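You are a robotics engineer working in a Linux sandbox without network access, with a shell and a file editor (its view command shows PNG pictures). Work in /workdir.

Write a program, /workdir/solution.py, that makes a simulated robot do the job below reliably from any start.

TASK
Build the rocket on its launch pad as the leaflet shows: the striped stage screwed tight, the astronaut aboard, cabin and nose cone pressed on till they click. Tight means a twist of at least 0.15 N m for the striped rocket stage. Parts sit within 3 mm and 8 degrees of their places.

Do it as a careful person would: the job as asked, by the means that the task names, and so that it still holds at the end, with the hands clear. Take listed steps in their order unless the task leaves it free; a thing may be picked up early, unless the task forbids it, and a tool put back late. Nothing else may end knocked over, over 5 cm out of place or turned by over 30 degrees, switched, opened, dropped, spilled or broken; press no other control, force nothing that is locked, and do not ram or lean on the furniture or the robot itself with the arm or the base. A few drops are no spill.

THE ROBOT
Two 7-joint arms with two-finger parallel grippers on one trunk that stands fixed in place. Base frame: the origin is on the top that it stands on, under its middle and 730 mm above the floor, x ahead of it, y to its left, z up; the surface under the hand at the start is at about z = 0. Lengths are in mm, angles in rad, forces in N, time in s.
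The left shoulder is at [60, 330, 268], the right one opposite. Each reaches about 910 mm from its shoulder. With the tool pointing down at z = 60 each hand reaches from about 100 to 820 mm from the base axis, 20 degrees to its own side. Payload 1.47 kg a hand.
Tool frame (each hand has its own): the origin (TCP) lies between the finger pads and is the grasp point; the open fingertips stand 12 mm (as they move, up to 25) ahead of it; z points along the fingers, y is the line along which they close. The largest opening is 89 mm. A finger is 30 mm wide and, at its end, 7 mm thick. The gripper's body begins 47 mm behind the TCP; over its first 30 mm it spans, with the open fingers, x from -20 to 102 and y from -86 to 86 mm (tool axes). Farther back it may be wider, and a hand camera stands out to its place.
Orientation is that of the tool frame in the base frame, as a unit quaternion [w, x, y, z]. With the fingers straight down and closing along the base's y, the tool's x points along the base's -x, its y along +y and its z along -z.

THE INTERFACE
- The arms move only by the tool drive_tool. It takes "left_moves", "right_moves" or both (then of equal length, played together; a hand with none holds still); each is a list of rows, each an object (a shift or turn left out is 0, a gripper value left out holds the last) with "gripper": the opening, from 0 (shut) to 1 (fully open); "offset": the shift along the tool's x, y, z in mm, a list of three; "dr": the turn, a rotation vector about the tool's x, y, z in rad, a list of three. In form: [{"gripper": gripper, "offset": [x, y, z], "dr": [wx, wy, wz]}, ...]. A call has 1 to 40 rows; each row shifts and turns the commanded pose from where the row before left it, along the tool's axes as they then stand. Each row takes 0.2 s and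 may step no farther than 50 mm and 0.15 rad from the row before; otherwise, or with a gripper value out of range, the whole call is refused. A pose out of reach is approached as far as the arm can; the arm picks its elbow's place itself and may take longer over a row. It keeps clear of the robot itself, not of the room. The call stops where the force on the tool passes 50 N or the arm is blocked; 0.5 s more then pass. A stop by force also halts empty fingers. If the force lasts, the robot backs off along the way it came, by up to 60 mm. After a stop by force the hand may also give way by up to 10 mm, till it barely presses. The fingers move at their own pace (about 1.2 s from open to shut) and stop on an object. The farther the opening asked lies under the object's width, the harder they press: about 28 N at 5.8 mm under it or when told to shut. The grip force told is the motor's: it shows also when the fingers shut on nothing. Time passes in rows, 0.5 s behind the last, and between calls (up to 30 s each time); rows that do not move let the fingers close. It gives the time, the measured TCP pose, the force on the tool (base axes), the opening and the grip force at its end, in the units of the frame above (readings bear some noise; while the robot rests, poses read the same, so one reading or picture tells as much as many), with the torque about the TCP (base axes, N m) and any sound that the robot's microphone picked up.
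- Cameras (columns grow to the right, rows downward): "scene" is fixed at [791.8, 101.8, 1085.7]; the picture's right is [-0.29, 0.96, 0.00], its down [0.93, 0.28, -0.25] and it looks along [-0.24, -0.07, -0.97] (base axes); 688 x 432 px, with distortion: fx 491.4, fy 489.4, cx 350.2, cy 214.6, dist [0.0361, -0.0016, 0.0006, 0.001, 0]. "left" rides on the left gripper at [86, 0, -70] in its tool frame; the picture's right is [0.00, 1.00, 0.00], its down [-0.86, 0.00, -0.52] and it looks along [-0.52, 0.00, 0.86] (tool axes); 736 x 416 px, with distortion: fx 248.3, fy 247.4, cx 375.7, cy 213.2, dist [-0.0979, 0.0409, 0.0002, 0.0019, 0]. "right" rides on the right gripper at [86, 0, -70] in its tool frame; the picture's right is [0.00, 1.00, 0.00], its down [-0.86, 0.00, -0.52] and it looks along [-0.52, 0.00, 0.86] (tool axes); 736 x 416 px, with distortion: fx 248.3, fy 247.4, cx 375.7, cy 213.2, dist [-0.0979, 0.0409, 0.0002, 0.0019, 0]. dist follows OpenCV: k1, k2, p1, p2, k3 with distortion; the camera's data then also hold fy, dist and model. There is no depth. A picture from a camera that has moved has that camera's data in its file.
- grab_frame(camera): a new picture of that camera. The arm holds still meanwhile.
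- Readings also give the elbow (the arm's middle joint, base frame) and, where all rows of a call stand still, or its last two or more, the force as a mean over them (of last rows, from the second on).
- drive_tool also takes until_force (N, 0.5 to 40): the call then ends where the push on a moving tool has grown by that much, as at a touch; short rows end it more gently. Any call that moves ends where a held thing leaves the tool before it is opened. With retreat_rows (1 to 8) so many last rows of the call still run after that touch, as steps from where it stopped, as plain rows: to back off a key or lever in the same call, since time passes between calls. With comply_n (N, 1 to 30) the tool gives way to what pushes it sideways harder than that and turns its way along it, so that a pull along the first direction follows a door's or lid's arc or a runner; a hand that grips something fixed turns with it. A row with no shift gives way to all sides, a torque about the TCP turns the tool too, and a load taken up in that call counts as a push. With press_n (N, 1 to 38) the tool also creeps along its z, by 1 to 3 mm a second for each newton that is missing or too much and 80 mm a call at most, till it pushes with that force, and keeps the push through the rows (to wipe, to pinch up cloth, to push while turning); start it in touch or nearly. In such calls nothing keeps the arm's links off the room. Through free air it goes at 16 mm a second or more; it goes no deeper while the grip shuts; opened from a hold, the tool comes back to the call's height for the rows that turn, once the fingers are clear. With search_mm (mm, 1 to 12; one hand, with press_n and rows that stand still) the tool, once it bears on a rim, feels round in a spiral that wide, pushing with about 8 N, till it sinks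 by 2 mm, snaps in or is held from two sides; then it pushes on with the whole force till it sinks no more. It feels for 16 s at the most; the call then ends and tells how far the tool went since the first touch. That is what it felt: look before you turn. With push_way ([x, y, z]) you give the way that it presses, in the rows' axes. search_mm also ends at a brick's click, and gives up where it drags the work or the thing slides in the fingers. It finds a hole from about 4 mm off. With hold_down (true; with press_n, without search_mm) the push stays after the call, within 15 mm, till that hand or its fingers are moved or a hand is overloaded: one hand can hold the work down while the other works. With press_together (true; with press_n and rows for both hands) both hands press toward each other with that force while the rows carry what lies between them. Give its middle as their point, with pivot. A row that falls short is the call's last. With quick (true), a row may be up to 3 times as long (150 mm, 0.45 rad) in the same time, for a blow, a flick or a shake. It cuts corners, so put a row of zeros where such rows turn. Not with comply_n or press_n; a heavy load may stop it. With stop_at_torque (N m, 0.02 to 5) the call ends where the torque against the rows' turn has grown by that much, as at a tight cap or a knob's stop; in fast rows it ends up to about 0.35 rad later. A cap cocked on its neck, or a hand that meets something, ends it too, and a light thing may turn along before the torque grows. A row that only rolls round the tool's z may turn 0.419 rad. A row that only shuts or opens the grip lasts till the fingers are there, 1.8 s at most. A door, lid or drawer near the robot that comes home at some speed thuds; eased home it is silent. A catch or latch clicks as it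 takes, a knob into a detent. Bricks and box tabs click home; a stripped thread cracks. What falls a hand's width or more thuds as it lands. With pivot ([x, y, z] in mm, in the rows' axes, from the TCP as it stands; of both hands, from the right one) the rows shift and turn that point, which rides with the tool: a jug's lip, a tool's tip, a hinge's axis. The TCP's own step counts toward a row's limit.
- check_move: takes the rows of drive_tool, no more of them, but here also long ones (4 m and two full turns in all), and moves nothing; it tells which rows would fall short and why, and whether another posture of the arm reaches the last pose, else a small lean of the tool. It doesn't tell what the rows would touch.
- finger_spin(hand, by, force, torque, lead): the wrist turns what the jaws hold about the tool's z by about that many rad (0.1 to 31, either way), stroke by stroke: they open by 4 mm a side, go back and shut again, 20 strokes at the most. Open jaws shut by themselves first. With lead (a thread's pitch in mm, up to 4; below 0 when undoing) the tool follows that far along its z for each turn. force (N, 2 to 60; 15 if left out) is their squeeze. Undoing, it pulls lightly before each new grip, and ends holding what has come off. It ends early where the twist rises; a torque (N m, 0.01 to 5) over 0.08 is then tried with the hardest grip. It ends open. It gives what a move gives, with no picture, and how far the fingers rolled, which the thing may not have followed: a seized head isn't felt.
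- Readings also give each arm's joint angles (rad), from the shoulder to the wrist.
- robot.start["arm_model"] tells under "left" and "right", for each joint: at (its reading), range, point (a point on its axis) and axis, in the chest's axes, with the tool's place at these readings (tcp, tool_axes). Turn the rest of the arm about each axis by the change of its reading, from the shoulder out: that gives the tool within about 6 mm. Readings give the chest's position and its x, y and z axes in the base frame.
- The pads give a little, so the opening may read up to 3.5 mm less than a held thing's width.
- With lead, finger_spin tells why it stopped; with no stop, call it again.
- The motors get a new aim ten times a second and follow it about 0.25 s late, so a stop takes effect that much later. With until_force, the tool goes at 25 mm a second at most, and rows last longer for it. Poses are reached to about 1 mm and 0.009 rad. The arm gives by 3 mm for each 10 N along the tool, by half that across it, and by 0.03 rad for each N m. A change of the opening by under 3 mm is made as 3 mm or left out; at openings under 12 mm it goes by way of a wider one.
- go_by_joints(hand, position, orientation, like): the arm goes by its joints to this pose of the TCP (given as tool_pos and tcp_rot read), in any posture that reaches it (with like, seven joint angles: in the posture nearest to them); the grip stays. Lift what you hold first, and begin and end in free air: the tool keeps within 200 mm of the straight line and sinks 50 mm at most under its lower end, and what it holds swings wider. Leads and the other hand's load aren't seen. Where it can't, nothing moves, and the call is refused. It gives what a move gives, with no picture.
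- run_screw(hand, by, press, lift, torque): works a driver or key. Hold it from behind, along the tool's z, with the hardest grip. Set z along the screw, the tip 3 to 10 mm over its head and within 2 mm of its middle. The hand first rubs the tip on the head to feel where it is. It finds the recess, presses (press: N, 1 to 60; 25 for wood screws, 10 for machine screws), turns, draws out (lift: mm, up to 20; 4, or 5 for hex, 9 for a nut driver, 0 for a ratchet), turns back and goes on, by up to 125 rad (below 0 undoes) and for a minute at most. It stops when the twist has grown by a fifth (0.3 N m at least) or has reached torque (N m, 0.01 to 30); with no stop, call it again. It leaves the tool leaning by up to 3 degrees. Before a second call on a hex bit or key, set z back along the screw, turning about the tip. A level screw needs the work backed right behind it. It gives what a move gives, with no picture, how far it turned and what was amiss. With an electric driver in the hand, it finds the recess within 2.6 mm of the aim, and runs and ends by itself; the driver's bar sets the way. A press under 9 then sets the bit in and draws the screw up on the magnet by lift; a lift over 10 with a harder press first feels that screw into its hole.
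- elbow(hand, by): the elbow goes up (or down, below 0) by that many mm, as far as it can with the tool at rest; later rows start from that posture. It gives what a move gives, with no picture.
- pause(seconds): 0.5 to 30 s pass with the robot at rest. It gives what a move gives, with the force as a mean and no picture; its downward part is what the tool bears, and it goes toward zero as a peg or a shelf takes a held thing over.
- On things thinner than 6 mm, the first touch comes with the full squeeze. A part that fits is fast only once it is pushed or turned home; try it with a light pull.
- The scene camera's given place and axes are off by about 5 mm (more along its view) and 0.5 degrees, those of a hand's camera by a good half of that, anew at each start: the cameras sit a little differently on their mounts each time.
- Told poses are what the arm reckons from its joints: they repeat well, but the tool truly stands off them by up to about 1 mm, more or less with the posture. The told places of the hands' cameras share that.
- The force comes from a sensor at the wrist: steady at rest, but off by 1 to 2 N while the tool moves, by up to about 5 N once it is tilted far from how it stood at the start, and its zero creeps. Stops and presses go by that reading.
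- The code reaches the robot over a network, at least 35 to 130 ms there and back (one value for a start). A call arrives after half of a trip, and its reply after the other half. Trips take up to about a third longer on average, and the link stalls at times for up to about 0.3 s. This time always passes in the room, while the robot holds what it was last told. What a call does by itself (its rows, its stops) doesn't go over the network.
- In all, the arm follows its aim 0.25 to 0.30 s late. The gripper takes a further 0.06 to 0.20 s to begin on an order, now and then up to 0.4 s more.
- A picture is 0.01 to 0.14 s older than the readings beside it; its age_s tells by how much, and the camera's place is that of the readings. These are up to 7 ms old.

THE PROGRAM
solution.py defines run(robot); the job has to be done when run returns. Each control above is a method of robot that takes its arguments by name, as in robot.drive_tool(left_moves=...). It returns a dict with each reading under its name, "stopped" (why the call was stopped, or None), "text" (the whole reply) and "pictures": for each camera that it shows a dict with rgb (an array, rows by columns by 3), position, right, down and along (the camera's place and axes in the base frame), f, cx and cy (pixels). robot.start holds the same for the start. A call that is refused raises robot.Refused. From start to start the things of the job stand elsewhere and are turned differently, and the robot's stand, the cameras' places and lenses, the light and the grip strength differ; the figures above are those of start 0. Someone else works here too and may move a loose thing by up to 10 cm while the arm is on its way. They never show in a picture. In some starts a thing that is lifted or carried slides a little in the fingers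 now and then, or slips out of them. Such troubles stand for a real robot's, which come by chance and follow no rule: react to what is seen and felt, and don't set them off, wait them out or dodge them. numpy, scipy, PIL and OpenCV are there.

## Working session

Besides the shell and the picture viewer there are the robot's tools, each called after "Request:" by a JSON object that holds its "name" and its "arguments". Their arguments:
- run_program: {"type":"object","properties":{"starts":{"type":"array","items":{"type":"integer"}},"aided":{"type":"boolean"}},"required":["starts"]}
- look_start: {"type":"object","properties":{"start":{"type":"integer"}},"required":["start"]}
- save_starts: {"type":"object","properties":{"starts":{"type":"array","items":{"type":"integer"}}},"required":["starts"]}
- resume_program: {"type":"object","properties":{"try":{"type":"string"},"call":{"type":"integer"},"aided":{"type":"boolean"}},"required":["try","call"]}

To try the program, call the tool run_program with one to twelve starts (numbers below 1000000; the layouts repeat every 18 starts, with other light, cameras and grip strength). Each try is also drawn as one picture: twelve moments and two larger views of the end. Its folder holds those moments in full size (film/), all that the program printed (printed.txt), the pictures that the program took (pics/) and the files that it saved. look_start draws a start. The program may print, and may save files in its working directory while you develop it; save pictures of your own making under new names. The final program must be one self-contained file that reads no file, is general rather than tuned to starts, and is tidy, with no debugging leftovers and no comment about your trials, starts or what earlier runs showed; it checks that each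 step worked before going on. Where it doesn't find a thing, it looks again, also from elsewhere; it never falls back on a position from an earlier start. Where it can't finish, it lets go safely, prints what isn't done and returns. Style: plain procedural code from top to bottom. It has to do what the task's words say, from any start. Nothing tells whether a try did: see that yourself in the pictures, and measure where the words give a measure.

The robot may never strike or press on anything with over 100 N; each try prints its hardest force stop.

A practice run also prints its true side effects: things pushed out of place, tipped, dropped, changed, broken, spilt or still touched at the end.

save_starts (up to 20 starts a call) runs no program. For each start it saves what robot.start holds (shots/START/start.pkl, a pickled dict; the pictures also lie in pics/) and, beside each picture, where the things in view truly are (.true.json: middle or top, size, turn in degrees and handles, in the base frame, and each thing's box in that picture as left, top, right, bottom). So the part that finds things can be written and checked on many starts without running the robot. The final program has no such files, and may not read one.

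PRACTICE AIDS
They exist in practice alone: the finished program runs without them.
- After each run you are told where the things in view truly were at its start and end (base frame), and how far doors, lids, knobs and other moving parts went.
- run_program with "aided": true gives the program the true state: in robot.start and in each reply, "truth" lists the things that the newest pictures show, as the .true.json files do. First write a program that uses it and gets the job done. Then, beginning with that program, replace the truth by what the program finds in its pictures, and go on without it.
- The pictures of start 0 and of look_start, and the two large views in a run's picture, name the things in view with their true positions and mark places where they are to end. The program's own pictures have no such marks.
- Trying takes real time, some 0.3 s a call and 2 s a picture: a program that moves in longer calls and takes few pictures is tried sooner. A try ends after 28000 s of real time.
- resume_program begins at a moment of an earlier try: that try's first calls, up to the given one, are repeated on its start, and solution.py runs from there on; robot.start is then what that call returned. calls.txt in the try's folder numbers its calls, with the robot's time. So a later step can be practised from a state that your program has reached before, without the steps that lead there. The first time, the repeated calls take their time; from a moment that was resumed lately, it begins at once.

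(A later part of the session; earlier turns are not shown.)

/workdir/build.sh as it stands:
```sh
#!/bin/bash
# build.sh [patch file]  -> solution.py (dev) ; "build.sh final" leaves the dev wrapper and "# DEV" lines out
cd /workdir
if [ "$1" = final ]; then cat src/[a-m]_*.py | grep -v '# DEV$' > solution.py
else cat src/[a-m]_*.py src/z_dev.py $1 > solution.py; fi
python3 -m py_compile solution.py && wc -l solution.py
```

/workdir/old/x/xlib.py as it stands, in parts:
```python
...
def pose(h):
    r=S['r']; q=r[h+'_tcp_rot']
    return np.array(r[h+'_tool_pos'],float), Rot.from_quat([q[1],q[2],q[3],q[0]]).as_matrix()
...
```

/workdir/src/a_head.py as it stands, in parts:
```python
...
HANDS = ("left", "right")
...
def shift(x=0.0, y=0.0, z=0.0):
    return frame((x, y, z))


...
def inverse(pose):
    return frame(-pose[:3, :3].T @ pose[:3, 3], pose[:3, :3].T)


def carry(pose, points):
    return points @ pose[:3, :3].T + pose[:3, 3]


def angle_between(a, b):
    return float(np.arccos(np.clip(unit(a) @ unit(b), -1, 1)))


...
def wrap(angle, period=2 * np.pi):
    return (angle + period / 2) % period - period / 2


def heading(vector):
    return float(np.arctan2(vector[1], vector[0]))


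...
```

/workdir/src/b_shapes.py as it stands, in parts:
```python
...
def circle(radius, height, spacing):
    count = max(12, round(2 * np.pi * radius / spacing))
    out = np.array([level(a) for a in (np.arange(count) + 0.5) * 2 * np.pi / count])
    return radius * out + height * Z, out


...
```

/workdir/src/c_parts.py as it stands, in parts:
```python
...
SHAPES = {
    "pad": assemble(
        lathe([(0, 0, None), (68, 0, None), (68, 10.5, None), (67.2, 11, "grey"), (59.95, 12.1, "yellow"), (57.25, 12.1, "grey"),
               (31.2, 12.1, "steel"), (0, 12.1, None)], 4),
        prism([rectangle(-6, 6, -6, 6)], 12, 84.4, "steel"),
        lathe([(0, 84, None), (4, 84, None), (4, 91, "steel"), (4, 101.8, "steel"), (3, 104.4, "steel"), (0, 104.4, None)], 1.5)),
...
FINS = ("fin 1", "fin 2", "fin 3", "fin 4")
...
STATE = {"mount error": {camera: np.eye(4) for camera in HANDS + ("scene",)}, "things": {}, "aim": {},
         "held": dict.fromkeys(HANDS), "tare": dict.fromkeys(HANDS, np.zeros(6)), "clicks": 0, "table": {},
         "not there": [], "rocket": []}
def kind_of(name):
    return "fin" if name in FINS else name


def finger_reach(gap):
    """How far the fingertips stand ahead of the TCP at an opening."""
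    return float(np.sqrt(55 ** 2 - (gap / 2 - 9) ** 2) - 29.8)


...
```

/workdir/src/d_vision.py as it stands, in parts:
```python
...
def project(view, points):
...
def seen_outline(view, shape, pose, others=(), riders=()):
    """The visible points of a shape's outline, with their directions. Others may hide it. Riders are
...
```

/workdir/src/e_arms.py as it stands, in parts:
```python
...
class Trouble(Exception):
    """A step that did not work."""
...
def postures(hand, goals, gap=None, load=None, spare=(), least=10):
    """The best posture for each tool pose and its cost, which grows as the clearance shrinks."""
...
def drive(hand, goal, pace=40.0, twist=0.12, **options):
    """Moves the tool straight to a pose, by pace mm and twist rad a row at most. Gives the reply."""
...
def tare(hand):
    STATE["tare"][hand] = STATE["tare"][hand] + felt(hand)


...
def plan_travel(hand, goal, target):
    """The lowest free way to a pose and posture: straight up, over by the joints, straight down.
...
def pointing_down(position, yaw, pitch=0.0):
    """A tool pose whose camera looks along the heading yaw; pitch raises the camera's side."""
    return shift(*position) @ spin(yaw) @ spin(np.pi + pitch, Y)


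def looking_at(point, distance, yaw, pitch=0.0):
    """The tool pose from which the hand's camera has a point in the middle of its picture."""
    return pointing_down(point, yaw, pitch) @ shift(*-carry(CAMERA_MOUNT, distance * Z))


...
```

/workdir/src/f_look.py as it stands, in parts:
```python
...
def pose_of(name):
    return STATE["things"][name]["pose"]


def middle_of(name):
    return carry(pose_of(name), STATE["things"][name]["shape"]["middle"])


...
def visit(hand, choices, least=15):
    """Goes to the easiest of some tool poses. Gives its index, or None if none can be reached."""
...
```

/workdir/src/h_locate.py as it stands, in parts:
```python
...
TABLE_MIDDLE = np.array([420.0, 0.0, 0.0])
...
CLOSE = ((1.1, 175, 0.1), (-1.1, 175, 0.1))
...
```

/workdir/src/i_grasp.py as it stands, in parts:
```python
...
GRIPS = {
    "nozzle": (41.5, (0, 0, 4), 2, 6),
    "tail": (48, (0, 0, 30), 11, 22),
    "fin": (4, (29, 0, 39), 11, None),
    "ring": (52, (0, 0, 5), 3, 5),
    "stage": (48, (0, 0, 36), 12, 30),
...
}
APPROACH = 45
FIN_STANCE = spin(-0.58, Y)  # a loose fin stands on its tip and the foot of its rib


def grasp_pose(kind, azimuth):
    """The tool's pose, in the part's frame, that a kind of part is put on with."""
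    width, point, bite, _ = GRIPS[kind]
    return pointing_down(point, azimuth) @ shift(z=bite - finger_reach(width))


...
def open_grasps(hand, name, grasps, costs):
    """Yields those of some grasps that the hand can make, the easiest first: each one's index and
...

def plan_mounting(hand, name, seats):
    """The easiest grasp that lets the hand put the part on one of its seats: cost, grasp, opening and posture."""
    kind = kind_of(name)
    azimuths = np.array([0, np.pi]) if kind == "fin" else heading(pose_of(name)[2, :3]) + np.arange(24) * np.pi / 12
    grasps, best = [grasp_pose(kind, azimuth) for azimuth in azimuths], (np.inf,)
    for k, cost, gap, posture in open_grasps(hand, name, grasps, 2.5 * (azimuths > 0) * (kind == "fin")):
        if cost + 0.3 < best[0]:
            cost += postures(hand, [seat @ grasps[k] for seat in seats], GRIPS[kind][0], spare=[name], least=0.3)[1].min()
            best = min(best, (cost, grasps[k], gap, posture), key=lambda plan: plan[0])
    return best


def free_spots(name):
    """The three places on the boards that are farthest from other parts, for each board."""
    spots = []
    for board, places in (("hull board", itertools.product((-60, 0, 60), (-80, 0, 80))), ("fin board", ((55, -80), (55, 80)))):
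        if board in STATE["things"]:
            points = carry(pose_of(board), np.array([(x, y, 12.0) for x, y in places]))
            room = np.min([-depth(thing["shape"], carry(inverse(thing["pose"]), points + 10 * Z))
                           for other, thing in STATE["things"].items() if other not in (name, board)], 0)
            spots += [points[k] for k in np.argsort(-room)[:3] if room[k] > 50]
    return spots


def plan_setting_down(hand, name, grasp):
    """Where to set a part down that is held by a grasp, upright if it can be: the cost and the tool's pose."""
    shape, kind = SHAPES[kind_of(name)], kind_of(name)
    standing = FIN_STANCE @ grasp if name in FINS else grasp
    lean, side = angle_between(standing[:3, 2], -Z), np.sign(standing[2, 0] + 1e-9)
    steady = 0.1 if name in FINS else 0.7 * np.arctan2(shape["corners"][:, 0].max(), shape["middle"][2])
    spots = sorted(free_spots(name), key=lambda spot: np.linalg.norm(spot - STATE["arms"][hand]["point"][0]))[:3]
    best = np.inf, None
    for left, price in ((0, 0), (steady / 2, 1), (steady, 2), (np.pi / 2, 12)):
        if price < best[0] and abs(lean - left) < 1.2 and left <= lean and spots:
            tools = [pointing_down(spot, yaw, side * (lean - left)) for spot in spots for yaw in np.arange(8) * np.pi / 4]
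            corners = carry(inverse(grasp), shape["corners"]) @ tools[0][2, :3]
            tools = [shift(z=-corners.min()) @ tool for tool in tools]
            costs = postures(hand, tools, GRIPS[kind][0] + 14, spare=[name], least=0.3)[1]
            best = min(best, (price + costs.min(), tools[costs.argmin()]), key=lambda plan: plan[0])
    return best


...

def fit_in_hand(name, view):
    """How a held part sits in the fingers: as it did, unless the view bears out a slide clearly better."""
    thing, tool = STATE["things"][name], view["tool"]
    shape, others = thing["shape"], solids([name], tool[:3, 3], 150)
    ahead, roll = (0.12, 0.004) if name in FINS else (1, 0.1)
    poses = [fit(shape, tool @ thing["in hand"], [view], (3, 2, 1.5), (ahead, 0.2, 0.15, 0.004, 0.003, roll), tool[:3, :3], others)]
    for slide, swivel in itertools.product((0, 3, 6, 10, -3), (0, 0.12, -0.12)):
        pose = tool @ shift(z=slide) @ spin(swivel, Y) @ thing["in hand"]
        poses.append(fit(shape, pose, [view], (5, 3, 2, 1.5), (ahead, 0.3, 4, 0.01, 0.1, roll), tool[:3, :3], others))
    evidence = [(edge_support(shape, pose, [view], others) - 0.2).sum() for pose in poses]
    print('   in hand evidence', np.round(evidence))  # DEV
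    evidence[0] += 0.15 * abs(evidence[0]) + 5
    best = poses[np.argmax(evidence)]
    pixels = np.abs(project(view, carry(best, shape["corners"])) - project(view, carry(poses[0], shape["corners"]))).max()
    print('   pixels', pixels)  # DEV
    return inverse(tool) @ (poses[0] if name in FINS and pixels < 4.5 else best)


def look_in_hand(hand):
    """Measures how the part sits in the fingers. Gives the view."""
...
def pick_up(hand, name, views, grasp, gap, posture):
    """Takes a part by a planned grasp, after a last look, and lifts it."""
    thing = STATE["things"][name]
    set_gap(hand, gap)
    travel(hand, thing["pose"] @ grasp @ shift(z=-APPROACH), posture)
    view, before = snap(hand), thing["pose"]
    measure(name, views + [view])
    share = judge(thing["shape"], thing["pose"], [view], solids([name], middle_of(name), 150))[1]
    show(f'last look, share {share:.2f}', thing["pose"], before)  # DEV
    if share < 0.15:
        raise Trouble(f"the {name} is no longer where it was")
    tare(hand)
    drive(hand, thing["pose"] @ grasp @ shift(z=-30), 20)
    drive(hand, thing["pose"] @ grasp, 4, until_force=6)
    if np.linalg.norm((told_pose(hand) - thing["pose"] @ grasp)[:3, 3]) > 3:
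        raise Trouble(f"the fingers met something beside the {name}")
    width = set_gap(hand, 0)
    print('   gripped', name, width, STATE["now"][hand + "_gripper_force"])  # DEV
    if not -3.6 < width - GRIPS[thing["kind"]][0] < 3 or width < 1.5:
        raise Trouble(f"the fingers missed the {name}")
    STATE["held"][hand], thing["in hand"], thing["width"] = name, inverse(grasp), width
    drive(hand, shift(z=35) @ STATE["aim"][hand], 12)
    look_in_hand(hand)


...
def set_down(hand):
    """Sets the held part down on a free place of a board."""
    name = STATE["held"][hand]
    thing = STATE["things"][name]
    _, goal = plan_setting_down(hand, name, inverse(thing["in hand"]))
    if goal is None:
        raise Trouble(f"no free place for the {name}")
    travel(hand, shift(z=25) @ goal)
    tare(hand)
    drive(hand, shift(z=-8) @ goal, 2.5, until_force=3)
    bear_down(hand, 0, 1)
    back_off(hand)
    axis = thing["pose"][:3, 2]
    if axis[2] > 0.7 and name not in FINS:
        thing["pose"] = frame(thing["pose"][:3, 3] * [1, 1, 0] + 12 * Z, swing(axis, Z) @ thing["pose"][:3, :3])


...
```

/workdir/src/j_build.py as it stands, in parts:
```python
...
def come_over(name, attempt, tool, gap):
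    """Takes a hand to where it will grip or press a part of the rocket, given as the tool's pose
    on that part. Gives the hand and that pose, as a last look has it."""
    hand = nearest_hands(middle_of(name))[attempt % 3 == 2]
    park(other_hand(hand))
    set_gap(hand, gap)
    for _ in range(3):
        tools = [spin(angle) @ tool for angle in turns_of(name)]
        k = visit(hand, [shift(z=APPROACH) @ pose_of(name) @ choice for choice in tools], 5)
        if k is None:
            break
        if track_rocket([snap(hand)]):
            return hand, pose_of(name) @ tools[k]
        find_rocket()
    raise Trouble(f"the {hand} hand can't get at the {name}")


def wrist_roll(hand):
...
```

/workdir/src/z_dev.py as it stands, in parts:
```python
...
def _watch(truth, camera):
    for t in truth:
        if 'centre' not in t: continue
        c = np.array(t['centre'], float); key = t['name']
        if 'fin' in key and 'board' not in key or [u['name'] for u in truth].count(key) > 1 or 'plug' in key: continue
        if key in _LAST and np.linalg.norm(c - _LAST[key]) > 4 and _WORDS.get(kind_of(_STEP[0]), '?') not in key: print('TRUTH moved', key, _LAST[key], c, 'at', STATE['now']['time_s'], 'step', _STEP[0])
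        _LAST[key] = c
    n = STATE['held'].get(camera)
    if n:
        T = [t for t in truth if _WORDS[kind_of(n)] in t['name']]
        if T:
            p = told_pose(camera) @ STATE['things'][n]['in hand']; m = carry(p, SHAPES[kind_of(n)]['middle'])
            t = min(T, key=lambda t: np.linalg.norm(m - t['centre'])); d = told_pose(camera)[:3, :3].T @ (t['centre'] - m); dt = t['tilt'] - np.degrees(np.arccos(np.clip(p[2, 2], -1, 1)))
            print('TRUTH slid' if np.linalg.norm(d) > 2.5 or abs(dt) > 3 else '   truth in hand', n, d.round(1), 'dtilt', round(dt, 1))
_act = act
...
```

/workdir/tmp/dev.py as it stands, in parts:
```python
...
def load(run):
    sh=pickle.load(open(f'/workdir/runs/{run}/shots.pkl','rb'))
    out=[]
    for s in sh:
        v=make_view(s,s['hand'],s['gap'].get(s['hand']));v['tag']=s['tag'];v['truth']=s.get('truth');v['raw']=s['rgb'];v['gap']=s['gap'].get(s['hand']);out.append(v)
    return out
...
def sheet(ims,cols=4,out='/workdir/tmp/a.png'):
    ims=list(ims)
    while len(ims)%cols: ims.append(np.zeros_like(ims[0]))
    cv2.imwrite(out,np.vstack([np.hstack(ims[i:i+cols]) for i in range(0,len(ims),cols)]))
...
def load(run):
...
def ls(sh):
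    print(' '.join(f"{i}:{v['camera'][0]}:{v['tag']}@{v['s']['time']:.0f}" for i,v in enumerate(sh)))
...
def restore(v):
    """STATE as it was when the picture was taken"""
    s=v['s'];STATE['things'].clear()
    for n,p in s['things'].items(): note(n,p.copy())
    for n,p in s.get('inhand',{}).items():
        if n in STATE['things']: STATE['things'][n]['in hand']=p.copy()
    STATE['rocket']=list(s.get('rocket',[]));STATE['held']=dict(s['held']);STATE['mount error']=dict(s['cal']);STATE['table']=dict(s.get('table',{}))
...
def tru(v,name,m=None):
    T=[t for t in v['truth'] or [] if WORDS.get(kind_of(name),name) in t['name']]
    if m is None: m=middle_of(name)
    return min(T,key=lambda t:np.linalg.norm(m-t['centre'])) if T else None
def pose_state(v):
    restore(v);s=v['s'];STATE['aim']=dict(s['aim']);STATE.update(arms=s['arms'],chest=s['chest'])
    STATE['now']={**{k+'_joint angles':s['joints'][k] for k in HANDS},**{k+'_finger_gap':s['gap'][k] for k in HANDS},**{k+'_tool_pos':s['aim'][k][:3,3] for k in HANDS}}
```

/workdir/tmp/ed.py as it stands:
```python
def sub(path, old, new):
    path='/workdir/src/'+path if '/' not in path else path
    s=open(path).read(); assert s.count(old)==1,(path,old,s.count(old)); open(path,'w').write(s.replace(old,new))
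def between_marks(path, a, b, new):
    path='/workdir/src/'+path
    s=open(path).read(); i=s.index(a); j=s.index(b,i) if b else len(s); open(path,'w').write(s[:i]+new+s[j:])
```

```bash
cd /workdir && python3 - <<'E'
exec(open('tmp/ed.py').read())
between_marks('i_grasp.py','def plan_mounting(','def free_spots(','''def best_grasp(hand, name, grasps, costs, sequel):
    """The easiest of some grasps that the hand can get to, counting what sequel says it costs to
    go on from there. Gives the cost, the grasp, the opening and the posture."""
    best = (np.inf,)
    for k, cost, gap, posture in open_grasps(hand, name, grasps, costs):
        if cost + 0.3 < best[0]:
            cost += sequel(k)
            if cost < best[0] and plan_travel(hand, pose_of(name) @ grasps[k] @ shift(z=-APPROACH), posture):
                best = cost, grasps[k], gap, posture
    return best


def plan_mounting(hand, name, seats):
    """The best grasp for putting a part on one of its seats."""
    kind = kind_of(name)
    azimuths = np.array([0, np.pi]) if kind == "fin" else heading(pose_of(name)[2, :3]) + np.arange(24) * np.pi / 12
    grasps = [grasp_pose(kind, azimuth) for azimuth in azimuths]
    return best_grasp(hand, name, grasps, 2.5 * (azimuths > 0) * (kind == "fin"),
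                      lambda k: postures(hand, [seat @ grasps[k] for seat in seats], GRIPS[kind][0], spare=[name], least=0.3)[1].min())


''')
between_marks('i_grasp.py','def plan_setting_down(','def fit_in_hand(','''def side_grasp(kind, azimuth, lean):
    """The tool's pose, in the part's frame, that takes a round part across its axis."""
    width, _, _, height = GRIPS[kind]
    return pointing_down(height * Z, azimuth, lean) @ shift(z=min(width / 3, 11) - finger_reach(width))


def plan_setting_down(hand, name, grasp):
    """Ways to set down a part that is held by a grasp, the best first: each one's cost and tool pose.
    It may lean as far as it rights itself from; else it is laid where a next grasp can stand it up."""
    shape, kind = SHAPES[kind_of(name)], kind_of(name)
    standing = FIN_STANCE @ grasp if name in FINS else grasp
    lean, side = angle_between(standing[:3, 2], -Z), np.sign(standing[2, 0] + 1e-9)
    steady = 0.1 if name in FINS else 0.65 * np.arctan2(shape["corners"][:, 0].max(), shape["middle"][2])
    spots = sorted(free_spots(name), key=lambda spot: np.linalg.norm(spot - STATE["arms"][hand]["point"][0]))[:3]
    ways = [(np.inf, None)]
    for left, price in ((0, 0), (steady / 2, 1), (steady, 5), (LYING.get(kind, np.pi / 2), 14)):
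        if price < ways[0][0] and abs(lean - left) < 1.2 and left < 2 * lean + 0.01 and spots:
            tools = np.array([pointing_down(spot, yaw, side * (lean - left)) for spot in spots for yaw in np.arange(8) * np.pi / 4])
            tools[:, 2, 3] -= (carry(inverse(grasp), shape["corners"]) @ tools[0, 2, :3]).min()
            parts = tools @ inverse(grasp)
            costs = price + postures(hand, tools, GRIPS[kind][0] + 14, spare=[name], least=0.3)[1]
            costs += np.linalg.norm((parts[:, :3, 3] + 200 * parts[:, :3, 2] - TABLE_MIDDLE)[:, :2], axis=1) / 200
            if left > 1:
                again = [side_grasp(kind, heading(parts[0, 2, :3]) + azimuth, tilt) for azimuth, tilt in ((0, 1.1), (np.pi, -1.1))]
                costs += np.min([postures(hand, parts @ other, GRIPS[kind][0] + 16, spare=[name], least=0.3)[1] for other in again], 0).clip(0, 10)
            ways = sorted(ways + list(zip(costs, tools)), key=lambda way: way[0])
    return ways


def plan_turning(hand, name):
    """The best grasp for setting a round part down elsewhere, upright if it can be."""
    up = pose_of(name)[2, :3]
    choices = [(heading(up) + azimuth, lean, lift) for azimuth in (np.arange(12) * np.pi / 6 if abs(up[2]) > 0.8 else (0, np.pi))
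               for lean in np.arange(-2.6, 2.61, 0.2 + 0.2 * (abs(up[2]) > 0.8)) for lift in (0, 4, 8)]
    grasps = [shift(*lift * up) @ side_grasp(name, azimuth, lean) for azimuth, lean, lift in choices]
    return best_grasp(hand, name, grasps, [0.3 * lift + 4 * abs(lean) for _, lean, lift in choices],
                      lambda k: plan_setting_down(hand, name, grasps[k])[0][0])


''')
between_marks('i_grasp.py','    _, goal = plan_setting_down(hand, name, inverse(thing["in hand"]))','    tare(hand)\n    drive(hand, shift(z=-8)','''    for _ in range(3):
        grasp = inverse(thing["in hand"])
        goals = [tool for cost, tool in plan_setting_down(hand, name, grasp)[:8] if np.isfinite(cost)]
        goal = next((tool for tool in goals if visit(hand, [shift(z=25) @ tool], 2) is not None), None)
        if goal is None:
            raise Trouble(f"no free place for the {name}")
        look_in_hand(hand)
        if angle_between(thing["in hand"][:3, 2], grasp[2, :3]) < 0.06:
            break
    print('   set down lean', np.degrees(angle_between(thing["pose"][:3, 2], Z)).round(), 'tool', np.degrees(angle_between(goal[:3, 2], -Z)).round(), middle_of(name))  # DEV
''')
sub('i_grasp.py','APPROACH = 45\n','APPROACH = 45\nLYING = {"nose": 2.0, "nozzle": 1.97}  # how far the axis of a lying cone is from upright\n')
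E
cat > tmp/t39.py <<'E'
exec(open('/workdir/tmp/dev.py').read())
for run in sys.argv[1:]:
    sh=load(run)
    for i,v in enumerate(sh):
        if v['tag'].startswith('locate:nose') and (i+1==len(sh) or not sh[i+1]['tag'].startswith('locate')):
            pose_state(sh[min(i+1,len(sh)-1)]);h=v['camera'];STATE['now'][h+'_finger_gap']=89
            if 'nose' not in STATE['things'] or pose_of('nose')[2,2]>.9: continue
            t=time.time();r=plan_turning(h,'nose')
            if len(r)==1: print(run,i,'none');continue
            cost,grasp,gap,post=r;c,goal=plan_setting_down(h,'nose',grasp)[0];p=goal@inverse(grasp);deg=lambda a,b:round(np.degrees(angle_between(a,b)))
            print(run,i,h,middle_of('nose').round(),pose_of('nose')[:3,2],'cost',round(cost,1),'pick tilt',deg((pose_of('nose')@grasp)[:3,2],-Z),'lean',deg(p[:3,2],Z),'tool',deg(goal[:3,2],-Z),p[:3,3].round(),p[:3,2],'t',round(time.time()-t,1))
E
python3 tmp/t39.py 022_start24 022_start25 023_start42 023_start44 023_start45 023_start47
```

```text
022_start24 100 left [535. 151.  21.] [ 0.72  0.55 -0.42] cost 14.8 pick tilt 46 lean 25 tool 44 [439. 351.  24.] [-0.3  -0.3   0.91] t 12.8
022_start24 106 left [618. 458.  22.] [-0.01  0.88 -0.47] cost 11.7 pick tilt 61 lean 12 tool 45 [437. 349.  18.] [-0.15 -0.15  0.98] t 10.8
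022_start25 92 left [365.  62.  20.] [-0.84  0.32 -0.43] cost 23.7 pick tilt 1 lean 115 tool 0 [579. 317.  45.] [-0.64 -0.64 -0.42] t 11.7
022_start25 96 left [534. 309.  33.] [-0.91 -0.06 -0.41] cost 10.8 pick tilt 57 lean 12 tool 45 [411. 295.  17.] [-0.   -0.22  0.98] t 7.0
023_start42 20 left [536. 151.  20.] [ 0.72  0.55 -0.42] cost 25.3 pick tilt 11 lean 115 tool 11 [612. 352.  46.] [-0.91  0.   -0.42] t 12.5
023_start42 24 left [403. 355.  31.] [-0.9  -0.01 -0.43] cost 24.1 pick tilt 1 lean 115 tool 0 [614. 352.  46.] [-0.91  0.   -0.42] t 9.9
023_start42 28 left [409. 348.  32.] [-0.89  0.15 -0.43] cost 12.3 pick tilt 47 lean 12 tool 56 [448. 348.  17.] [ 0.15 -0.15  0.98] t 5.8
023_start44 28 left [596. 295.  31.] [ 0.91 -0.04 -0.42] cost 22.5 pick tilt 23 lean 25 tool 67 [560. 341.  24.] [-0.   -0.42  0.91] t 10.4
023_start45 28 left [337. 483.  20.] [ 0.88 -0.25 -0.4 ] cost 13.1 pick tilt 68 lean 12 tool 33 [ 399. -241.   19.] [0.22 0.   0.98] t 13.7
023_start47 20 left [593. 108.  27.] [-0.16  0.98 -0.07] cost 11.9 pick tilt 37 lean 12 tool 45 [577. 298.  18.] [-0.   -0.22  0.98] t 13.1
023_start47 27 left [557.  89.  20.] [ 0.54 -0.73 -0.41] cost 13.8 pick tilt 34 lean 12 tool 68 [577. 296.  18.] [-0.   -0.22  0.98] t 10.1
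```

```bash
cd /workdir && sed -i 's/if np.linalg.norm(d) > 2.5 or abs(dt) > 3/if np.linalg.norm(d) > 4 or abs(dt) > 4/' src/z_dev.py && bash build.sh && cat > tmp/sum.sh <<'E'
#!/bin/bash
# short digest of a run's logs
for f in /workdir/runs/$1*/log.txt; do echo "#### $f"; grep -v '^   \(track\|truth in\|in hand\|pixels\|pad moved\|guide\|roll\|stage from\|search\|seat check\|over seat\|gripped\|mounting\|press\|left\|tighten\|last look\)' $f | sed 's/^== \([0-9]*\) .* time \([0-9]*\).* call \([0-9]*\).*/[\1 t\2 c\3]/' | tr '\n' '~' | sed 's/\]~\[/][/g' | tr '~' '\n' | cut -c1-${2:-230}; done
E
chmod +x tmp/sum.sh
```

```text
1914 solution.py
```

Request:
{"name": "run_program", "arguments": {"starts": [26,27,28,29], "aided": true}}

```text
start 26: the program ran to its end; ended at 866 s after 542 calls; force stops 0; side effects: none; picture: runs/024_start26/film.png
truly, at the start (base frame, mm): launch pad middle [466.0, -17.0, 52.0], turned -99.0 degrees; rocket nozzle middle [445.0, -208.0, 19.0], turned -176.0 degrees; slotted tail section middle [409.0, -455.0, 34.0], turned -70.0 degrees; locking ring middle [343.0, -302.0, 16.0], turned -63.0 degrees; rocket fin middle [536.0, 235.0, 43.0], turned 86.0 degrees; rocket fin middle [486.0, 238.0, 43.0], turned 86.0 degrees; rocket fin middle [437.0, 242.0, 43.0], turned 86.0 degrees; rocket fin middle [387.0, 245.0, 43.0], turned 86.0 degrees; astronaut figure middle [622.0, 156.0, 23.0], turned 59.0 degrees; striped rocket stage middle [660.0, -71.0, 29.0], turned 104.0 degrees; rocket cabin middle [590.0, 222.0, 32.0], turned -22.0 degrees; nose cone middle [597.0, 295.0, 31.0], turned -3.0 degrees; hull board middle [482.0, -348.0, 6.0], turned 84.0 degrees; toy rocket leaflet middle [184.0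, 39.0, 133.0], turned 84.0 degrees; fin board middle [476.0, 300.0, 17.0], turned 86.0 degrees
truly, at the end (base frame, mm): launch pad middle [465.0, -15.0, 52.0], turned -98.0 degrees; rocket nozzle middle [465.0, -16.0, 24.0], turned 161.0 degrees; slotted tail section middle [465.0, -16.0, 58.0], turned -8.0 degrees; locking ring middle [465.0, -16.0, 85.0], turned 45.0 degrees; rocket fin middle [471.0, 20.0, 49.0], turned 82.0 degrees; rocket fin middle [430.0, -10.0, 49.0], turned 172.0 degrees; rocket fin middle [460.0, -51.0, 49.0], turned -98.0 degrees; rocket fin middle [501.0, -21.0, 49.0], turned -8.0 degrees; striped rocket stage middle [465.0, -15.0, 118.0], turned 112.0 degrees; rocket cabin middle [465.0, -15.0, 160.0], turned -61.0 degrees; nose cone middle [465.0, -15.0, 208.0], turned 51.0 degrees; toy rocket leaflet middle [204.0, 49.0, 133.0], turned 82.0 degrees; hull board middle [482.0, -348.0, 6.0], turned 84.0 degrees; fin board middle [475.0, 300.0, 17.0], turned 86.0 degrees
TRUTH slid fin 1 [0.7 0.8 5. ] dtilt 4.0
put_on nose: the left hand did not get there: stopped (left hand): the arm was blocked (upper arm on something outside); the commanded pose is now the measured one
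TRUTH moved toy rocket leaflet [184.  39. 133.] [204.  49. 133.] at 825.4 step nose
Not done: nothing
real 1371 cpu 116 pictures 102 sim 866.3

start 27: the program ran to its end; ended at 825 s after 529 calls; force stops 0; side effects: none; picture: runs/024_start27/film.png
truly, at the start (base frame, mm): launch pad middle [480.0, 45.0, 52.0], turned 137.0 degrees; rocket nozzle middle [527.0, -367.0, 24.0], turned -160.0 degrees; slotted tail section middle [404.0, -152.0, 22.0], turned -54.0 degrees; locking ring middle [524.0, -114.0, 5.0], turned -34.0 degrees; rocket fin middle [562.0, 287.0, 43.0], turned 90.0 degrees; rocket fin middle [512.0, 287.0, 43.0], turned 90.0 degrees; rocket fin middle [462.0, 287.0, 43.0], turned 90.0 degrees; rocket fin middle [412.0, 287.0, 43.0], turned 90.0 degrees; astronaut figure middle [299.0, 312.0, 23.0], turned 78.0 degrees; striped rocket stage middle [333.0, -346.0, 41.0], turned -70.0 degrees; rocket cabin middle [528.0, 495.0, 20.0], turned -59.0 degrees; nose cone middle [336.0, 484.0, 19.0], turned 5.0 degrees; toy rocket leaflet middle [206.0, 43.0, 133.0], turned 89.0 degrees; hull board middle [471.0, -307.0, 6.0], turned 85.0 degrees; fin board middle [496.0, 348.0, 17.0], turned 90.0 degrees
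truly, at the end (base frame, mm): launch pad middle [480.0, 45.0, 52.0], turned 138.0 degrees; rocket nozzle middle [481.0, 45.0, 24.0], turned -136.0 degrees; slotted tail section middle [480.0, 45.0, 58.0], turned -42.0 degrees; locking ring middle [481.0, 45.0, 85.0], turned -24.0 degrees; rocket fin middle [454.0, 69.0, 49.0], turned 138.0 degrees; rocket fin middle [504.0, 71.0, 49.0], turned 48.0 degrees; rocket fin middle [456.0, 18.0, 49.0], turned -132.0 degrees; rocket fin middle [507.0, 21.0, 49.0], turned -42.0 degrees; striped rocket stage middle [480.0, 45.0, 118.0], turned -24.0 degrees; rocket cabin middle [480.0, 45.0, 160.0], turned -161.0 degrees; nose cone middle [480.0, 45.0, 208.0], turned -11.0 degrees; toy rocket leaflet middle [208.0, 44.0, 133.0], turned 89.0 degrees; hull board middle [471.0, -307.0, 6.0], turned 85.0 degrees; fin board middle [495.0, 348.0, 17.0], turned 90.0 degrees
put_on ring: the ring is no longer where it was
put_on nose: no free place for the nose
press_home nose: the fingers did not land on the nose
Not done: nothing
real 1298 cpu 121 pictures 105 sim 825.0

start 28: the program ran to its end; ended at 861 s after 536 calls; force stops 0; side effects: none; picture: runs/024_start28/film.png
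truly, at the start (base frame, mm): launch pad middle [470.0, -77.0, 52.0], turned 126.0 degrees; rocket nozzle middle [649.0, -71.0, 12.0], turned 121.0 degrees; slotted tail section middle [292.0, -314.0, 22.0], turned -97.0 degrees; locking ring middle [624.0, -341.0, 12.0], turned -4.0 degrees; rocket fin middle [530.0, 177.0, 43.0], turned 89.0 degrees; rocket fin middle [480.0, 179.0, 43.0], turned 89.0 degrees; rocket fin middle [430.0, 180.0, 43.0], turned 89.0 degrees; rocket fin middle [380.0, 181.0, 43.0], turned 89.0 degrees; astronaut figure middle [388.0, 46.0, 23.0], turned 93.0 degrees; striped rocket stage middle [475.0, -524.0, 24.0], turned 174.0 degrees; rocket cabin middle [565.0, 383.0, 20.0], turned -159.0 degrees; nose cone middle [407.0, 387.0, 23.0], turned 134.0 degrees; toy rocket leaflet middle [184.0, -17.0, 133.0], turned 96.0 degrees; fin board middle [467.0, 240.0, 17.0], turned 89.0 degrees; hull board middle [468.0, -341.0, 6.0], turned 93.0 degrees
truly, at the end (base frame, mm): launch pad middle [470.0, -77.0, 52.0], turned 127.0 degrees; rocket nozzle middle [469.0, -76.0, 24.0], turned 128.0 degrees; slotted tail section middle [470.0, -77.0, 58.0], turned -54.0 degrees; locking ring middle [471.0, -77.0, 85.0], turned 31.0 degrees; rocket fin middle [449.0, -49.0, 49.0], turned 126.0 degrees; rocket fin middle [499.0, -56.0, 49.0], turned 36.0 degrees; rocket fin middle [441.0, -99.0, 49.0], turned -144.0 degrees; rocket fin middle [491.0, -106.0, 49.0], turned -54.0 degrees; striped rocket stage middle [470.0, -77.0, 118.0], turned 31.0 degrees; rocket cabin middle [470.0, -77.0, 160.0], turned 96.0 degrees; nose cone middle [470.0, -77.0, 208.0], turned -171.0 degrees; hull board middle [468.0, -341.0, 6.0], turned 93.0 degrees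; green test lead middle [381.0, 490.0, 3.0]; green lead plug middle [281.0, 452.0, 7.0], turned 90.0 degrees; green lead plug middle [281.0, 528.0, 7.0], turned 90.0 degrees; toy rocket leaflet middle [184.0, -15.0, 133.0], turned 96.0 degrees
TRUTH slid tail [ 0.9 -0.5  7.8] dtilt 1.0
Not done: nothing
real 1340 cpu 111 pictures 104 sim 860.5

start 29: the program ran to its end; ended at 761 s after 519 calls; force stops 0; side effects: none; picture: runs/024_start29/film.png
truly, at the start (base frame, mm): launch pad middle [462.0, -52.0, 52.0], turned 132.0 degrees; rocket nozzle middle [647.0, -424.0, 19.0], turned -77.0 degrees; slotted tail section middle [508.0, -307.0, 34.0], turned 173.0 degrees; locking ring middle [523.0, -466.0, 17.0], turned -25.0 degrees; rocket fin middle [560.0, 187.0, 43.0], turned 88.0 degrees; rocket fin middle [510.0, 189.0, 43.0], turned 88.0 degrees; rocket fin middle [460.0, 190.0, 43.0], turned 88.0 degrees; rocket fin middle [410.0, 191.0, 43.0], turned 88.0 degrees; astronaut figure middle [194.0, 226.0, 23.0], turned -58.0 degrees; striped rocket stage middle [375.0, -197.0, 29.0], turned 129.0 degrees; rocket cabin middle [440.0, 344.0, 32.0], turned -52.0 degrees; nose cone middle [593.0, 107.0, 25.0], turned 22.0 degrees; fin board middle [497.0, 250.0, 17.0], turned 88.0 degrees; toy rocket leaflet middle [192.0, -35.0, 133.0], turned 93.0 degrees; hull board middle [488.0, -381.0, 6.0], turned 97.0 degrees
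truly, at the end (base frame, mm): launch pad middle [460.0, -53.0, 52.0], turned 132.0 degrees; rocket nozzle middle [461.0, -53.0, 24.0], turned 4.0 degrees; slotted tail section middle [461.0, -53.0, 58.0], turned -138.0 degrees; locking ring middle [460.0, -53.0, 85.0], turned 27.0 degrees; rocket fin middle [437.0, -26.0, 49.0], turned 132.0 degrees; rocket fin middle [487.0, -29.0, 49.0], turned 42.0 degrees; rocket fin middle [434.0, -77.0, 49.0], turned -138.0 degrees; rocket fin middle [485.0, -79.0, 49.0], turned -48.0 degrees; astronaut figure middle [194.0, 226.0, 23.0], turned -58.0 degrees; striped rocket stage middle [460.0, -53.0, 118.0], turned 131.0 degrees; rocket cabin middle [460.0, -53.0, 160.0], turned -111.0 degrees; nose cone middle [592.0, 107.0, 25.0], turned 22.0 degrees; green lead plug middle [281.0, 452.0, 7.0], turned 90.0 degrees; green test lead middle [381.0, 490.0, 3.0]; green lead plug middle [281.0, 528.0, 7.0], turned 90.0 degrees; orange lead plug middle [282.0, 588.0, 7.0], turned 90.0 degrees
put_on astronaut: the right arm found no way to [178. 257. 167.]
put_on astronaut: the right arm found no way to [178. 257. 167.]
put_on astronaut: the right arm found no way to [178. 257. 142.]
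put_on astronaut: the right arm found no way to [178. 257. 167.]
put_on astronaut: the right arm found no way to [178. 257. 167.]
Not done: put_on astronaut, put_on nose, press_home nose
real 1159 cpu 96 pictures 90 sim 761.1
```

```bash
cd /workdir; cp solution.py old/sol_024.py; f() { grep -v 'in hand evidence\|pixels\|   track\|pad moved\|guide' runs/$1/log.txt | sed -n "/== $2 /,/== $3 /p" | cut -c1-230; echo; }; declare -f f > tmp/f.sh; f 024_start26 3 4; f 024_start26 13 14; f 024_start27 13 99; f 024_start28 2 3; f 024_start29 12 13 | head -12
```

```text
== 3 put_on fin 1 time 175.4 call 101 real 236 shots 31
   search fin 1 2 130 0.52 at [536.8 235.4  43.6] tilt 2 | truth off [0.8 0.4 0.6] tilt 2 dyaw 0.1
   seat check [222.92 -35.08  -5.49] deg [-0.09  1.66  4.6 ]
   mounting cost left 4.289734974520495
   last look, share 0.48 [-0.19 -0.22  0.63] deg [0.22 0.4  0.23]
   gripped fin 1 4.0 25.5
   truth in hand fin 1 [1.  1.  1.1] dtilt -0.3
   in hand [ 0.05 -0.06  0.03] deg [-0.01 -0.05 -0.04]
   truth in hand fin 1 [0.5 0.8 0.8] dtilt 1.0
   in hand [ 0.01 -0.02 -0.  ] deg [-0.01 -0.02 -0.01]
   left 29.9 [-0.09 -0.63] [-0.3  -0.9  -0.6   0.   -0.06  0.01]
   left 27.6 [ 0.61 -0.53] [-0.9  -0.4   0.8  -0.08  0.02 -0.03]
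   left 25.1 [ 0.81 -0.43] [-0.8   0.4   1.1  -0.23  0.02 -0.04]
   left 24.6 [ 0.81 -0.33] [ 0.1   0.1   0.2  -0.18  0.04 -0.01]
   left 26.0 [-0.19  0.37] [-0.8   0.4  -0.2  -0.16  0.06  0.01]
   left 27.1 [0.11 0.17] [-0.7   0.7  -0.6  -0.11  0.03  0.01]
   left 29.0 [0.01 0.57] [-0.4   1.6  -0.9   0.02 -0.01  0.  ]
   left 29.8 [0.11 0.67] [-0.5   3.1  -0.2   0.08 -0.03 -0.01]
   left 31.7 [0.61 0.57] [ 0.1   3.   -0.4   0.07 -0.02  0.  ]
   left 32.0 [0.41 0.37] [-0.1   1.9  -0.4   0.02 -0.03  0.  ]
   left 32.3 [0.61 0.47] [ 0.1   1.6  -0.3   0.05  0.    0.  ]
   left 32.5 [-0.09  0.27] [ 0.1   1.1  -0.3   0.07 -0.07  0.02]
   left 32.4 [0.51 0.47] [ 0.5   1.4  -0.5   0.06  0.03  0.  ]
   left 32.5 [0.41 0.47] [-0.3   1.6  -0.2   0.09 -0.04 -0.01]
TRUTH slid fin 1 [0.7 0.8 5. ] dtilt 4.0
   in hand [ 1.59 -0.01  1.96] deg [-0.03 -4.01  0.  ]
   left -0.0 [0.56 0.55] [ 0.1  -0.1   0.6  -0.02  0.03  0.01]
   over seat [0.5  0.49] [0.36 0.73]
   seat check [-0.    0.    0.36] deg [0. 0. 0.]
== 4 put_on fin 2 time 257.6 call 160 real 358 shots 38

== 13 put_on nose time 739.2 call 468 real 1193 shots 88
   search nose 2 130 0.64 at [597.  292.8  32.6] tilt 115 | truth off [ 1.  -0.2  1.6] tilt 115 dyaw 0.0
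   seat check [ 191.06 -262.56 -126.08] deg [ 95.77 -63.28  -4.71]
   mounting cost left inf
   turning cost left 13.683229824915875
   . 757.7 go_by_joints left  [609.9, 293.4, 93.2] F [0.1, 0.2, -0.6] gap 71.0 the left upper arm leant on something, up to 52 N | stopped (left hand): the arm was blocked (upper arm on something outside); the commanded pose is no
put_on nose: the left hand did not get there: stopped (left hand): the arm was blocked (upper arm on something outside); the commanded pose is now the measured one
   . 759.0 drive_tool left  [610.7, 293.7, 95.3] F [0.0, 0.4, -0.6] gap 84.8 the left upper arm leant on something, up to 42 N
   . 760.0 drive_tool left  [614.7, 294.0, 104.5] F [-0.6, -0.1, -0.7] gap 84.8 the left upper arm leant on something, up to 57 N | stopped in row 3 (left hand): the arm was blocked (upper arm on something outside); the commanded 
   . 761.0 drive_tool left  [615.0, 294.5, 106.3] F [0.0, 0.1, -0.5] gap 88.8 the left upper arm leant on something, up to 44 N
   . 761.9 drive_tool right  [400.1, -429.5, 380.1] F [-0.2, -0.1, 0.2] gap 88.4 the left upper arm leant on something, up to 42 N
   . 764.2 go_by_joints left  [621.4, 316.2, 149.5] F [0.0, 0.3, -0.4] gap 88.8 the left upper arm leant on something, up to 43 N
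   search nose 2 130 0.66 at [596.7 293.1  32.7] tilt 115 | truth off [0.7 0.1 1.7] tilt 115 dyaw -0.0
   seat check [ 191.45 -262.41 -126.02] deg [ 93.98 -65.68  -2.61]
   mounting cost left inf
   turning cost left 13.79612340629988
   . 778.0 go_by_joints left  [607.9, 293.7, 90.5] F [0.1, -0.1, -0.1] gap 71.0 the left upper arm leant on something, up to 47 N
   last look, share 0.52 [-0.52 -0.58  0.14] deg [-0.44  0.4  -2.86]
   . 779.0 drive_tool left  [598.7, 293.8, 77.7] F [0.2, 0.0, -0.6] gap 71.0 the left upper arm leant on something, up to 46 N
   . 781.2 drive_tool left {'until_force': 6} [582.5, 294.2, 51.2] F [0.1, 0.0, -0.5] gap 71.0 the left upper arm leant on something, up to 25 N
   . 783.1 drive_tool left  [582.9, 294.2, 51.3] F [-0.5, 0.4, 1.3] gap 54.1 the left upper arm leant on something, up to 6 N
   gripped nose 54.1 27.6
   . 784.4 drive_tool left  [582.0, 293.7, 85.7] F [0.1, 0.2, -0.7] gap 54.1 the left upper arm leant on something, up to 6 N
   truth in hand nose [-0.6 -0.2  1.9] dtilt 1.0
   in hand [ 0.68 -0.07  0.14] deg [-0.    0.08  0.  ]
   . 790.4 go_by_joints left  [559.9, 349.7, 133.5] F [-0.3, 0.0, -0.4] gap 54.5 the left upper arm leant on something, up to 7 N
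   truth in hand nose [0.6 0.3 3.3] dtilt 0.7
   in hand [-0.06  0.09  0.03] deg [-0.    0.02 -0.19]
   set down lean 12.0 tool 68.0 [560.32 335.21  77.62]
   search nose 2 130 0.63 at [560.5 343.   48.9] tilt 0 | truth off [0.5 0.  1.9] tilt 0 dyaw -0.0
   seat check [ 287.65  234.07 -158.84] deg [ 0.2  -0.03 -5.44]
   mounting cost left 1.9633437584448257
   last look, share 0.60 [ 0.1   0.08 -0.05] deg [ 0.   -0.   -1.11]
   gripped nose 54.8 26.7
   truth in hand nose [-0.2  0.9  2.8] dtilt -0.1
   in hand [0.01 0.03 0.08] deg [ 0.   -0.02  0.15]
TRUTH moved toy rocket leaflet [184.  39. 133.] [204.  49. 133.] at 825.4 step nose
   truth in hand nose [-0.5  0.7  2.8] dtilt 0.0
   in hand [-0.13 -0.05  0.09] deg [-0.04 -0.02 -2.44]
   left 2.8 [0.72 0.05] [-0.1  -0.1   0.6   0.03 -0.02  0.  ]
   over seat [0.64 0.64] [1.62 1.85]
   seat check [ 0.   -0.01  1.62] deg [-0. -0. -0.]
== 14 press_home nose time 837.3 call 526 real 1327 shots 101

== 13 put_on nose time 695.9 call 450 real 1108 shots 92
   search nose 2 130 0.55 at [336.2 483.5  20. ] tilt 114 | truth off [ 0.2 -0.5  1. ] tilt 115 dyaw -0.0
   seat check [ 363.77  311.91 -139.39] deg [114.1   -1.32   5.71]
   mounting cost left inf
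   turning cost left 11.988839391780475
   last look, share 0.31 [ 0.02 -0.1   0.07] deg [-0.24 -0.09  6.92]
   gripped nose 54.9 27.8
   truth in hand nose [-0.8  0.1  1. ] dtilt 1.1
   in hand [ 0.43 -0.15 -1.38] deg [ 0.03  4.42 -0.6 ]
put_on nose: no free place for the nose
   truth in hand nose [-0.9  0.5  1.6] dtilt -3.5
   in hand [-0.02  0.03  0.01] deg [-0.   -0.01  0.02]
   set down lean 13.0 tool 38.0 [407.81 396.52  76.71]
   search nose 2 130 0.54 at [409.8 399.3  48.6] tilt 1 | truth off [-0.2  0.3  1.6] tilt 0 dyaw -0.0
   seat check [ -50.22  357.01 -159.56] deg [-0.03  0.02  4.48]
   mounting cost left 2.371515486132192
   last look, share 0.56 [-0.32  0.09 -0.39] deg [  0.01   0.   -14.51]
   gripped nose 52.8 27.4
   truth in hand nose [0.3 0.3 2.1] dtilt -0.1
   in hand [0.16 0.05 0.11] deg [ 0.01 -0.02  0.69]
   truth in hand nose [-0.1  0.1  1.7] dtilt 0.0
   in hand [-0.02  0.04  0.1 ] deg [-0.04 -0.03  0.04]
   left 2.8 [ 0.31 -0.64] [ 0.1  -0.2   1.1   0.05  0.04 -0.01]
   over seat [0.58 0.59] [1.23 1.71]
   seat check [0.   0.   1.23] deg [-0. -0. -0.]
== 14 press_home nose time 788.5 call 504 real 1236 shots 103
press_home nose: the fingers did not land on the nose
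   press 9 [0.15 0.39 0.27] [ 0.1  -0.3   8.5  -0.02 -0.02 -0.01]
   press 15 [ 0.05  0.19 -0.03] [-0.3  -0.2  14.8   0.02 -0.04  0.  ]
   press 21 [-0.25  0.29 -0.23] [ 0.    0.3  20.9   0.01 -0.07 -0.01]
   . 813.2 drive_tool left  [476.8, 43.7, 266.1] F [-1.3, 0.8, 25.1] gap 0.0 heard: snap
   press 27 [-0.35  0.79 -1.03] [-0.8   0.5  26.5   0.04 -0.07  0.  ]
Not done: nothing
real 1298 cpu 121 pictures 105 sim 825.0

== 2 put_on tail time 137.6 call 73 real 189 shots 25
   search stage 2 130 none
   search tail 2 130 0.54 at [ 292.8 -313.5   24.2] tilt 0 | truth off [0.8 0.5 2.2] tilt 0 dyaw 0.1
   seat check [-283.11  -86.65  -35.56] deg [ -0.07  -0.01 -42.99]
   mounting cost right 2.6916061355602974
   last look, share 0.55 [ 0.02  0.04 -0.28] deg [-0.01 -0.   -0.1 ]
   gripped tail 47.6 27.1
   truth in hand tail [-1.2 -0.3  1.7] dtilt -0.3
   in hand [-1.2   0.06 -0.2 ] deg [0.13 0.13 0.3 ]
TRUTH slid tail [ 0.9 -0.5  7.8] dtilt 1.0
   in hand [ 0.56 -0.06  5.92] deg [-0.19  0.7   0.76]
   left 0.2 [-0.07 -0.46] [-0.1  -0.1   1.2   0.01  0.   -0.01]
   over seat [0.62 0.62] [-0.13 -0.13]
   seat check [-0.   -0.   -0.13] deg [0. 0. 0.]
== 3 put_on fin 1 time 182.4 call 100 real 242 shots 31

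== 12 put_on astronaut time 655.9 call 428 real 1068 shots 86
put_on astronaut: the right arm found no way to [178. 257. 167.]
put_on astronaut: the right arm found no way to [178. 257. 167.]
put_on astronaut: the right arm found no way to [178. 257. 142.]
put_on astronaut: the right arm found no way to [178. 257. 167.]
put_on astronaut: the right arm found no way to [178. 257. 167.]
Not done: put_on astronaut, put_on nose, press_home nose
real 1159 cpu 96 pictures 90 sim 761.1
```

```bash
cd /workdir; tail -12 runs/024_start29/calls.txt | cut -c1-330; cat > tmp/t40.py <<'E'
exec(open('/workdir/tmp/dev.py').read())
sh=load('024_start29');ls(sh[84:]);v=sh[-1];pose_state(v)
print(middle_of('astronaut'),pose_of('leaflet')[:3,3],np.degrees(heading(pose_of('leaflet')[:3,0])),STATE['arms']['left']['point'],STATE['arms']['left']['range'])
p=middle_of('astronaut');names=['table','arm']+list(STATE['things'])
for hand in HANDS:
    facing=heading(STATE["chest"] + STATE["arms"][hand]["point"][0] - p)
    for turned,distance,pitch in CLOSE+((0,175,.1),(2.2,175,.1),(-2.2,175,.1),(3.1,175,.1)):
        ch=[looking_at(p, distance + more, facing + turned * factor, pitch + lean) for more in (0, 45) for factor in (0.75, 1.25) for lean in (-0.15, 0.15)]
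        q,c=postures(hand,ch,least=15);print(hand,turned,c)
# true leaflets
for run in ('024_start26','024_start27','024_start28','024_start29','022_start24','022_start25','020_start22','020_start23'):
    sh=load(run);v=[v for v in sh if v['tag'].startswith('locate')][0];restore(v)
    t=[tru(u,'leaflet') for u in sh if tru(u,'leaflet')][0]
    print(run,(middle_of('leaflet')-t['centre']).round(1),round(np.degrees(wrap(heading(pose_of('leaflet')[:3,0])-np.radians(t['yaw']),np.pi/2)),1),t['size'])
E
python3 tmp/t40.py
```

```text
493 747.7 s go_by_joints
494 748.7 s go_by_joints
495 749.6 s go_by_joints
496 750.5 s go_by_joints
497 751.6 s go_by_joints
498 752.6 s go_by_joints
499 753.4 s go_by_joints
500 754.4 s go_by_joints
501 756.0 s drive_tool
502 757.4 s drive_tool
503 758.4 s drive_tool
504 761.1 s go_by_joints
0:l:put_on:cabin@625 1:r:come_over:cabin@637 2:l:locate:astronaut@663 3:l:locate:astronaut@689 4:l:locate:astronaut@719 5:l:locate:astronaut@741
[196.4  229.    25.36] [184.7  -33.8    0.11] 92.28335925429792 [[60.0, 330.0, 0.0], [60.0, 330.0, 0.0], [78.4, 320.6, 292.3], [121.1, 290.2, 288.6], [397.7, 92.4, 201.0], [397.7, 92.4, 201.0], [459.8, 48.2, 104.1]] [[-3.05433, 3.05433], [-2.02458, 2.05949], [-3.05433, 3.05433], [-0.05236, 3.15905], [-3.05433, 3.05433], [-1.65806, 3.10669], [-3.05433, 3.05433]]
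left 1.1 [ inf  inf  inf  inf 2.01  inf 3.5   inf]
left -1.1 [inf inf inf inf inf inf inf inf]
left 0 [inf inf inf inf inf inf inf inf]
left 2.2 [ inf  inf  inf  inf 4.06  inf  inf  inf]
left -2.2 [inf inf inf inf inf inf inf inf]
left 3.1 [inf inf inf inf inf inf inf inf]
right 1.1 [inf inf inf inf inf inf inf inf]
right -1.1 [inf inf inf inf inf inf inf inf]
right 0 [inf inf inf inf inf inf inf inf]
right 2.2 [inf inf inf inf inf inf inf inf]
right -2.2 [inf inf inf inf inf inf inf inf]
right 3.1 [inf inf inf inf inf inf inf inf]
024_start26 [-2.7 -2.2 -2.7] 0.0 [420.0, 193.0, 265.0]
024_start27 [ 0.8 53.7 -3.2] 0.5 [420.0, 193.0, 265.0]
024_start28 [-2.7 -2.2 -2.9] 1.1 [420.0, 193.0, 265.0]
024_start29 [-8.4  2.3 -2.9] -0.7 [420.0, 193.0, 265.0]
022_start24 [-0.8  0.1 -2.7] 0.1 [420.0, 193.0, 265.0]
022_start25 [-0.5 -0.1 -2.8] 0.6 [420.0, 193.0, 265.0]
020_start22 [-3.6  1.  -3. ] -1.0 [420.0, 193.0, 265.0]
020_start23 [-14.8  -0.8  -3. ] 5.0 [420.0, 193.0, 265.0]
```

```bash
cd /workdir && cat tmp/tab.py | head -30; cat > tmp/t41.py <<'E'
exec(open('/workdir/tmp/dev.py').read())
sh=load('024_start29');restore(sh[-1])
ims=[cv2.resize(np.ascontiguousarray(v['raw'][...,::-1]),(640,380)) for v in (sh[6],sh[86])]
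def over(v,name):
    im=np.ascontiguousarray(v['raw'][...,::-1]).copy()
    P,T=seen_outline(v,SHAPES[name],pose_of(name))
    for p in project(v,P): cv2.circle(im,(int(p[0]),int(p[1])),1,(0,255,0),-1)
    return cv2.resize(im,(640,380))
sh=load('024_start27');restore([v for v in sh if v['tag'].startswith('locate')][0])
ims+=[over(sh[i],'leaflet') for i in (6,0,3,11)]
sheet(ims,2)
E
python3 tmp/t41.py
```

```text
import json,pickle,numpy as np,cv2
ims=[]
for s in range(18):
    d={}
    print('---',s)
    st=pickle.load(open(f'shots/{s}/start.pkl','rb'))
    print(' L',st['left_tool_pos'],st['left_tcp_rot'],'R',st['right_tool_pos'],st['right_tcp_rot'],'scene',st['scene']['position'] if 'scene' in st else st['pictures']['scene']['position'], st['chest position'])
    seen=set()
    for c in ['scene','left','right']:
        t=json.load(open(f'shots/{s}/pics/000_{c}.true.json'))
        for th in t['things']:
            k=(th['name'],tuple(th['centre']))
            if k in seen: continue
            seen.add(k)
            print('  %-22s'%th['name'],th['centre'],th['size'],th['yaw'],th['tilt'],th['foot_top_z'],c if c!='scene' else '', {a:b for a,b in th.items() if a not in('name','centre','size','yaw','tilt','foot_top_z','box')} or '')
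    ims.append(cv2.imread(f'shots/{s}/pics/000_scene.png'))
for k in range(3):
    cv2.imwrite(f'tmp/m{k}.png',np.vstack([np.hstack(ims[k*6+i*2:k*6+i*2+2]) for i in range(3)]))
```

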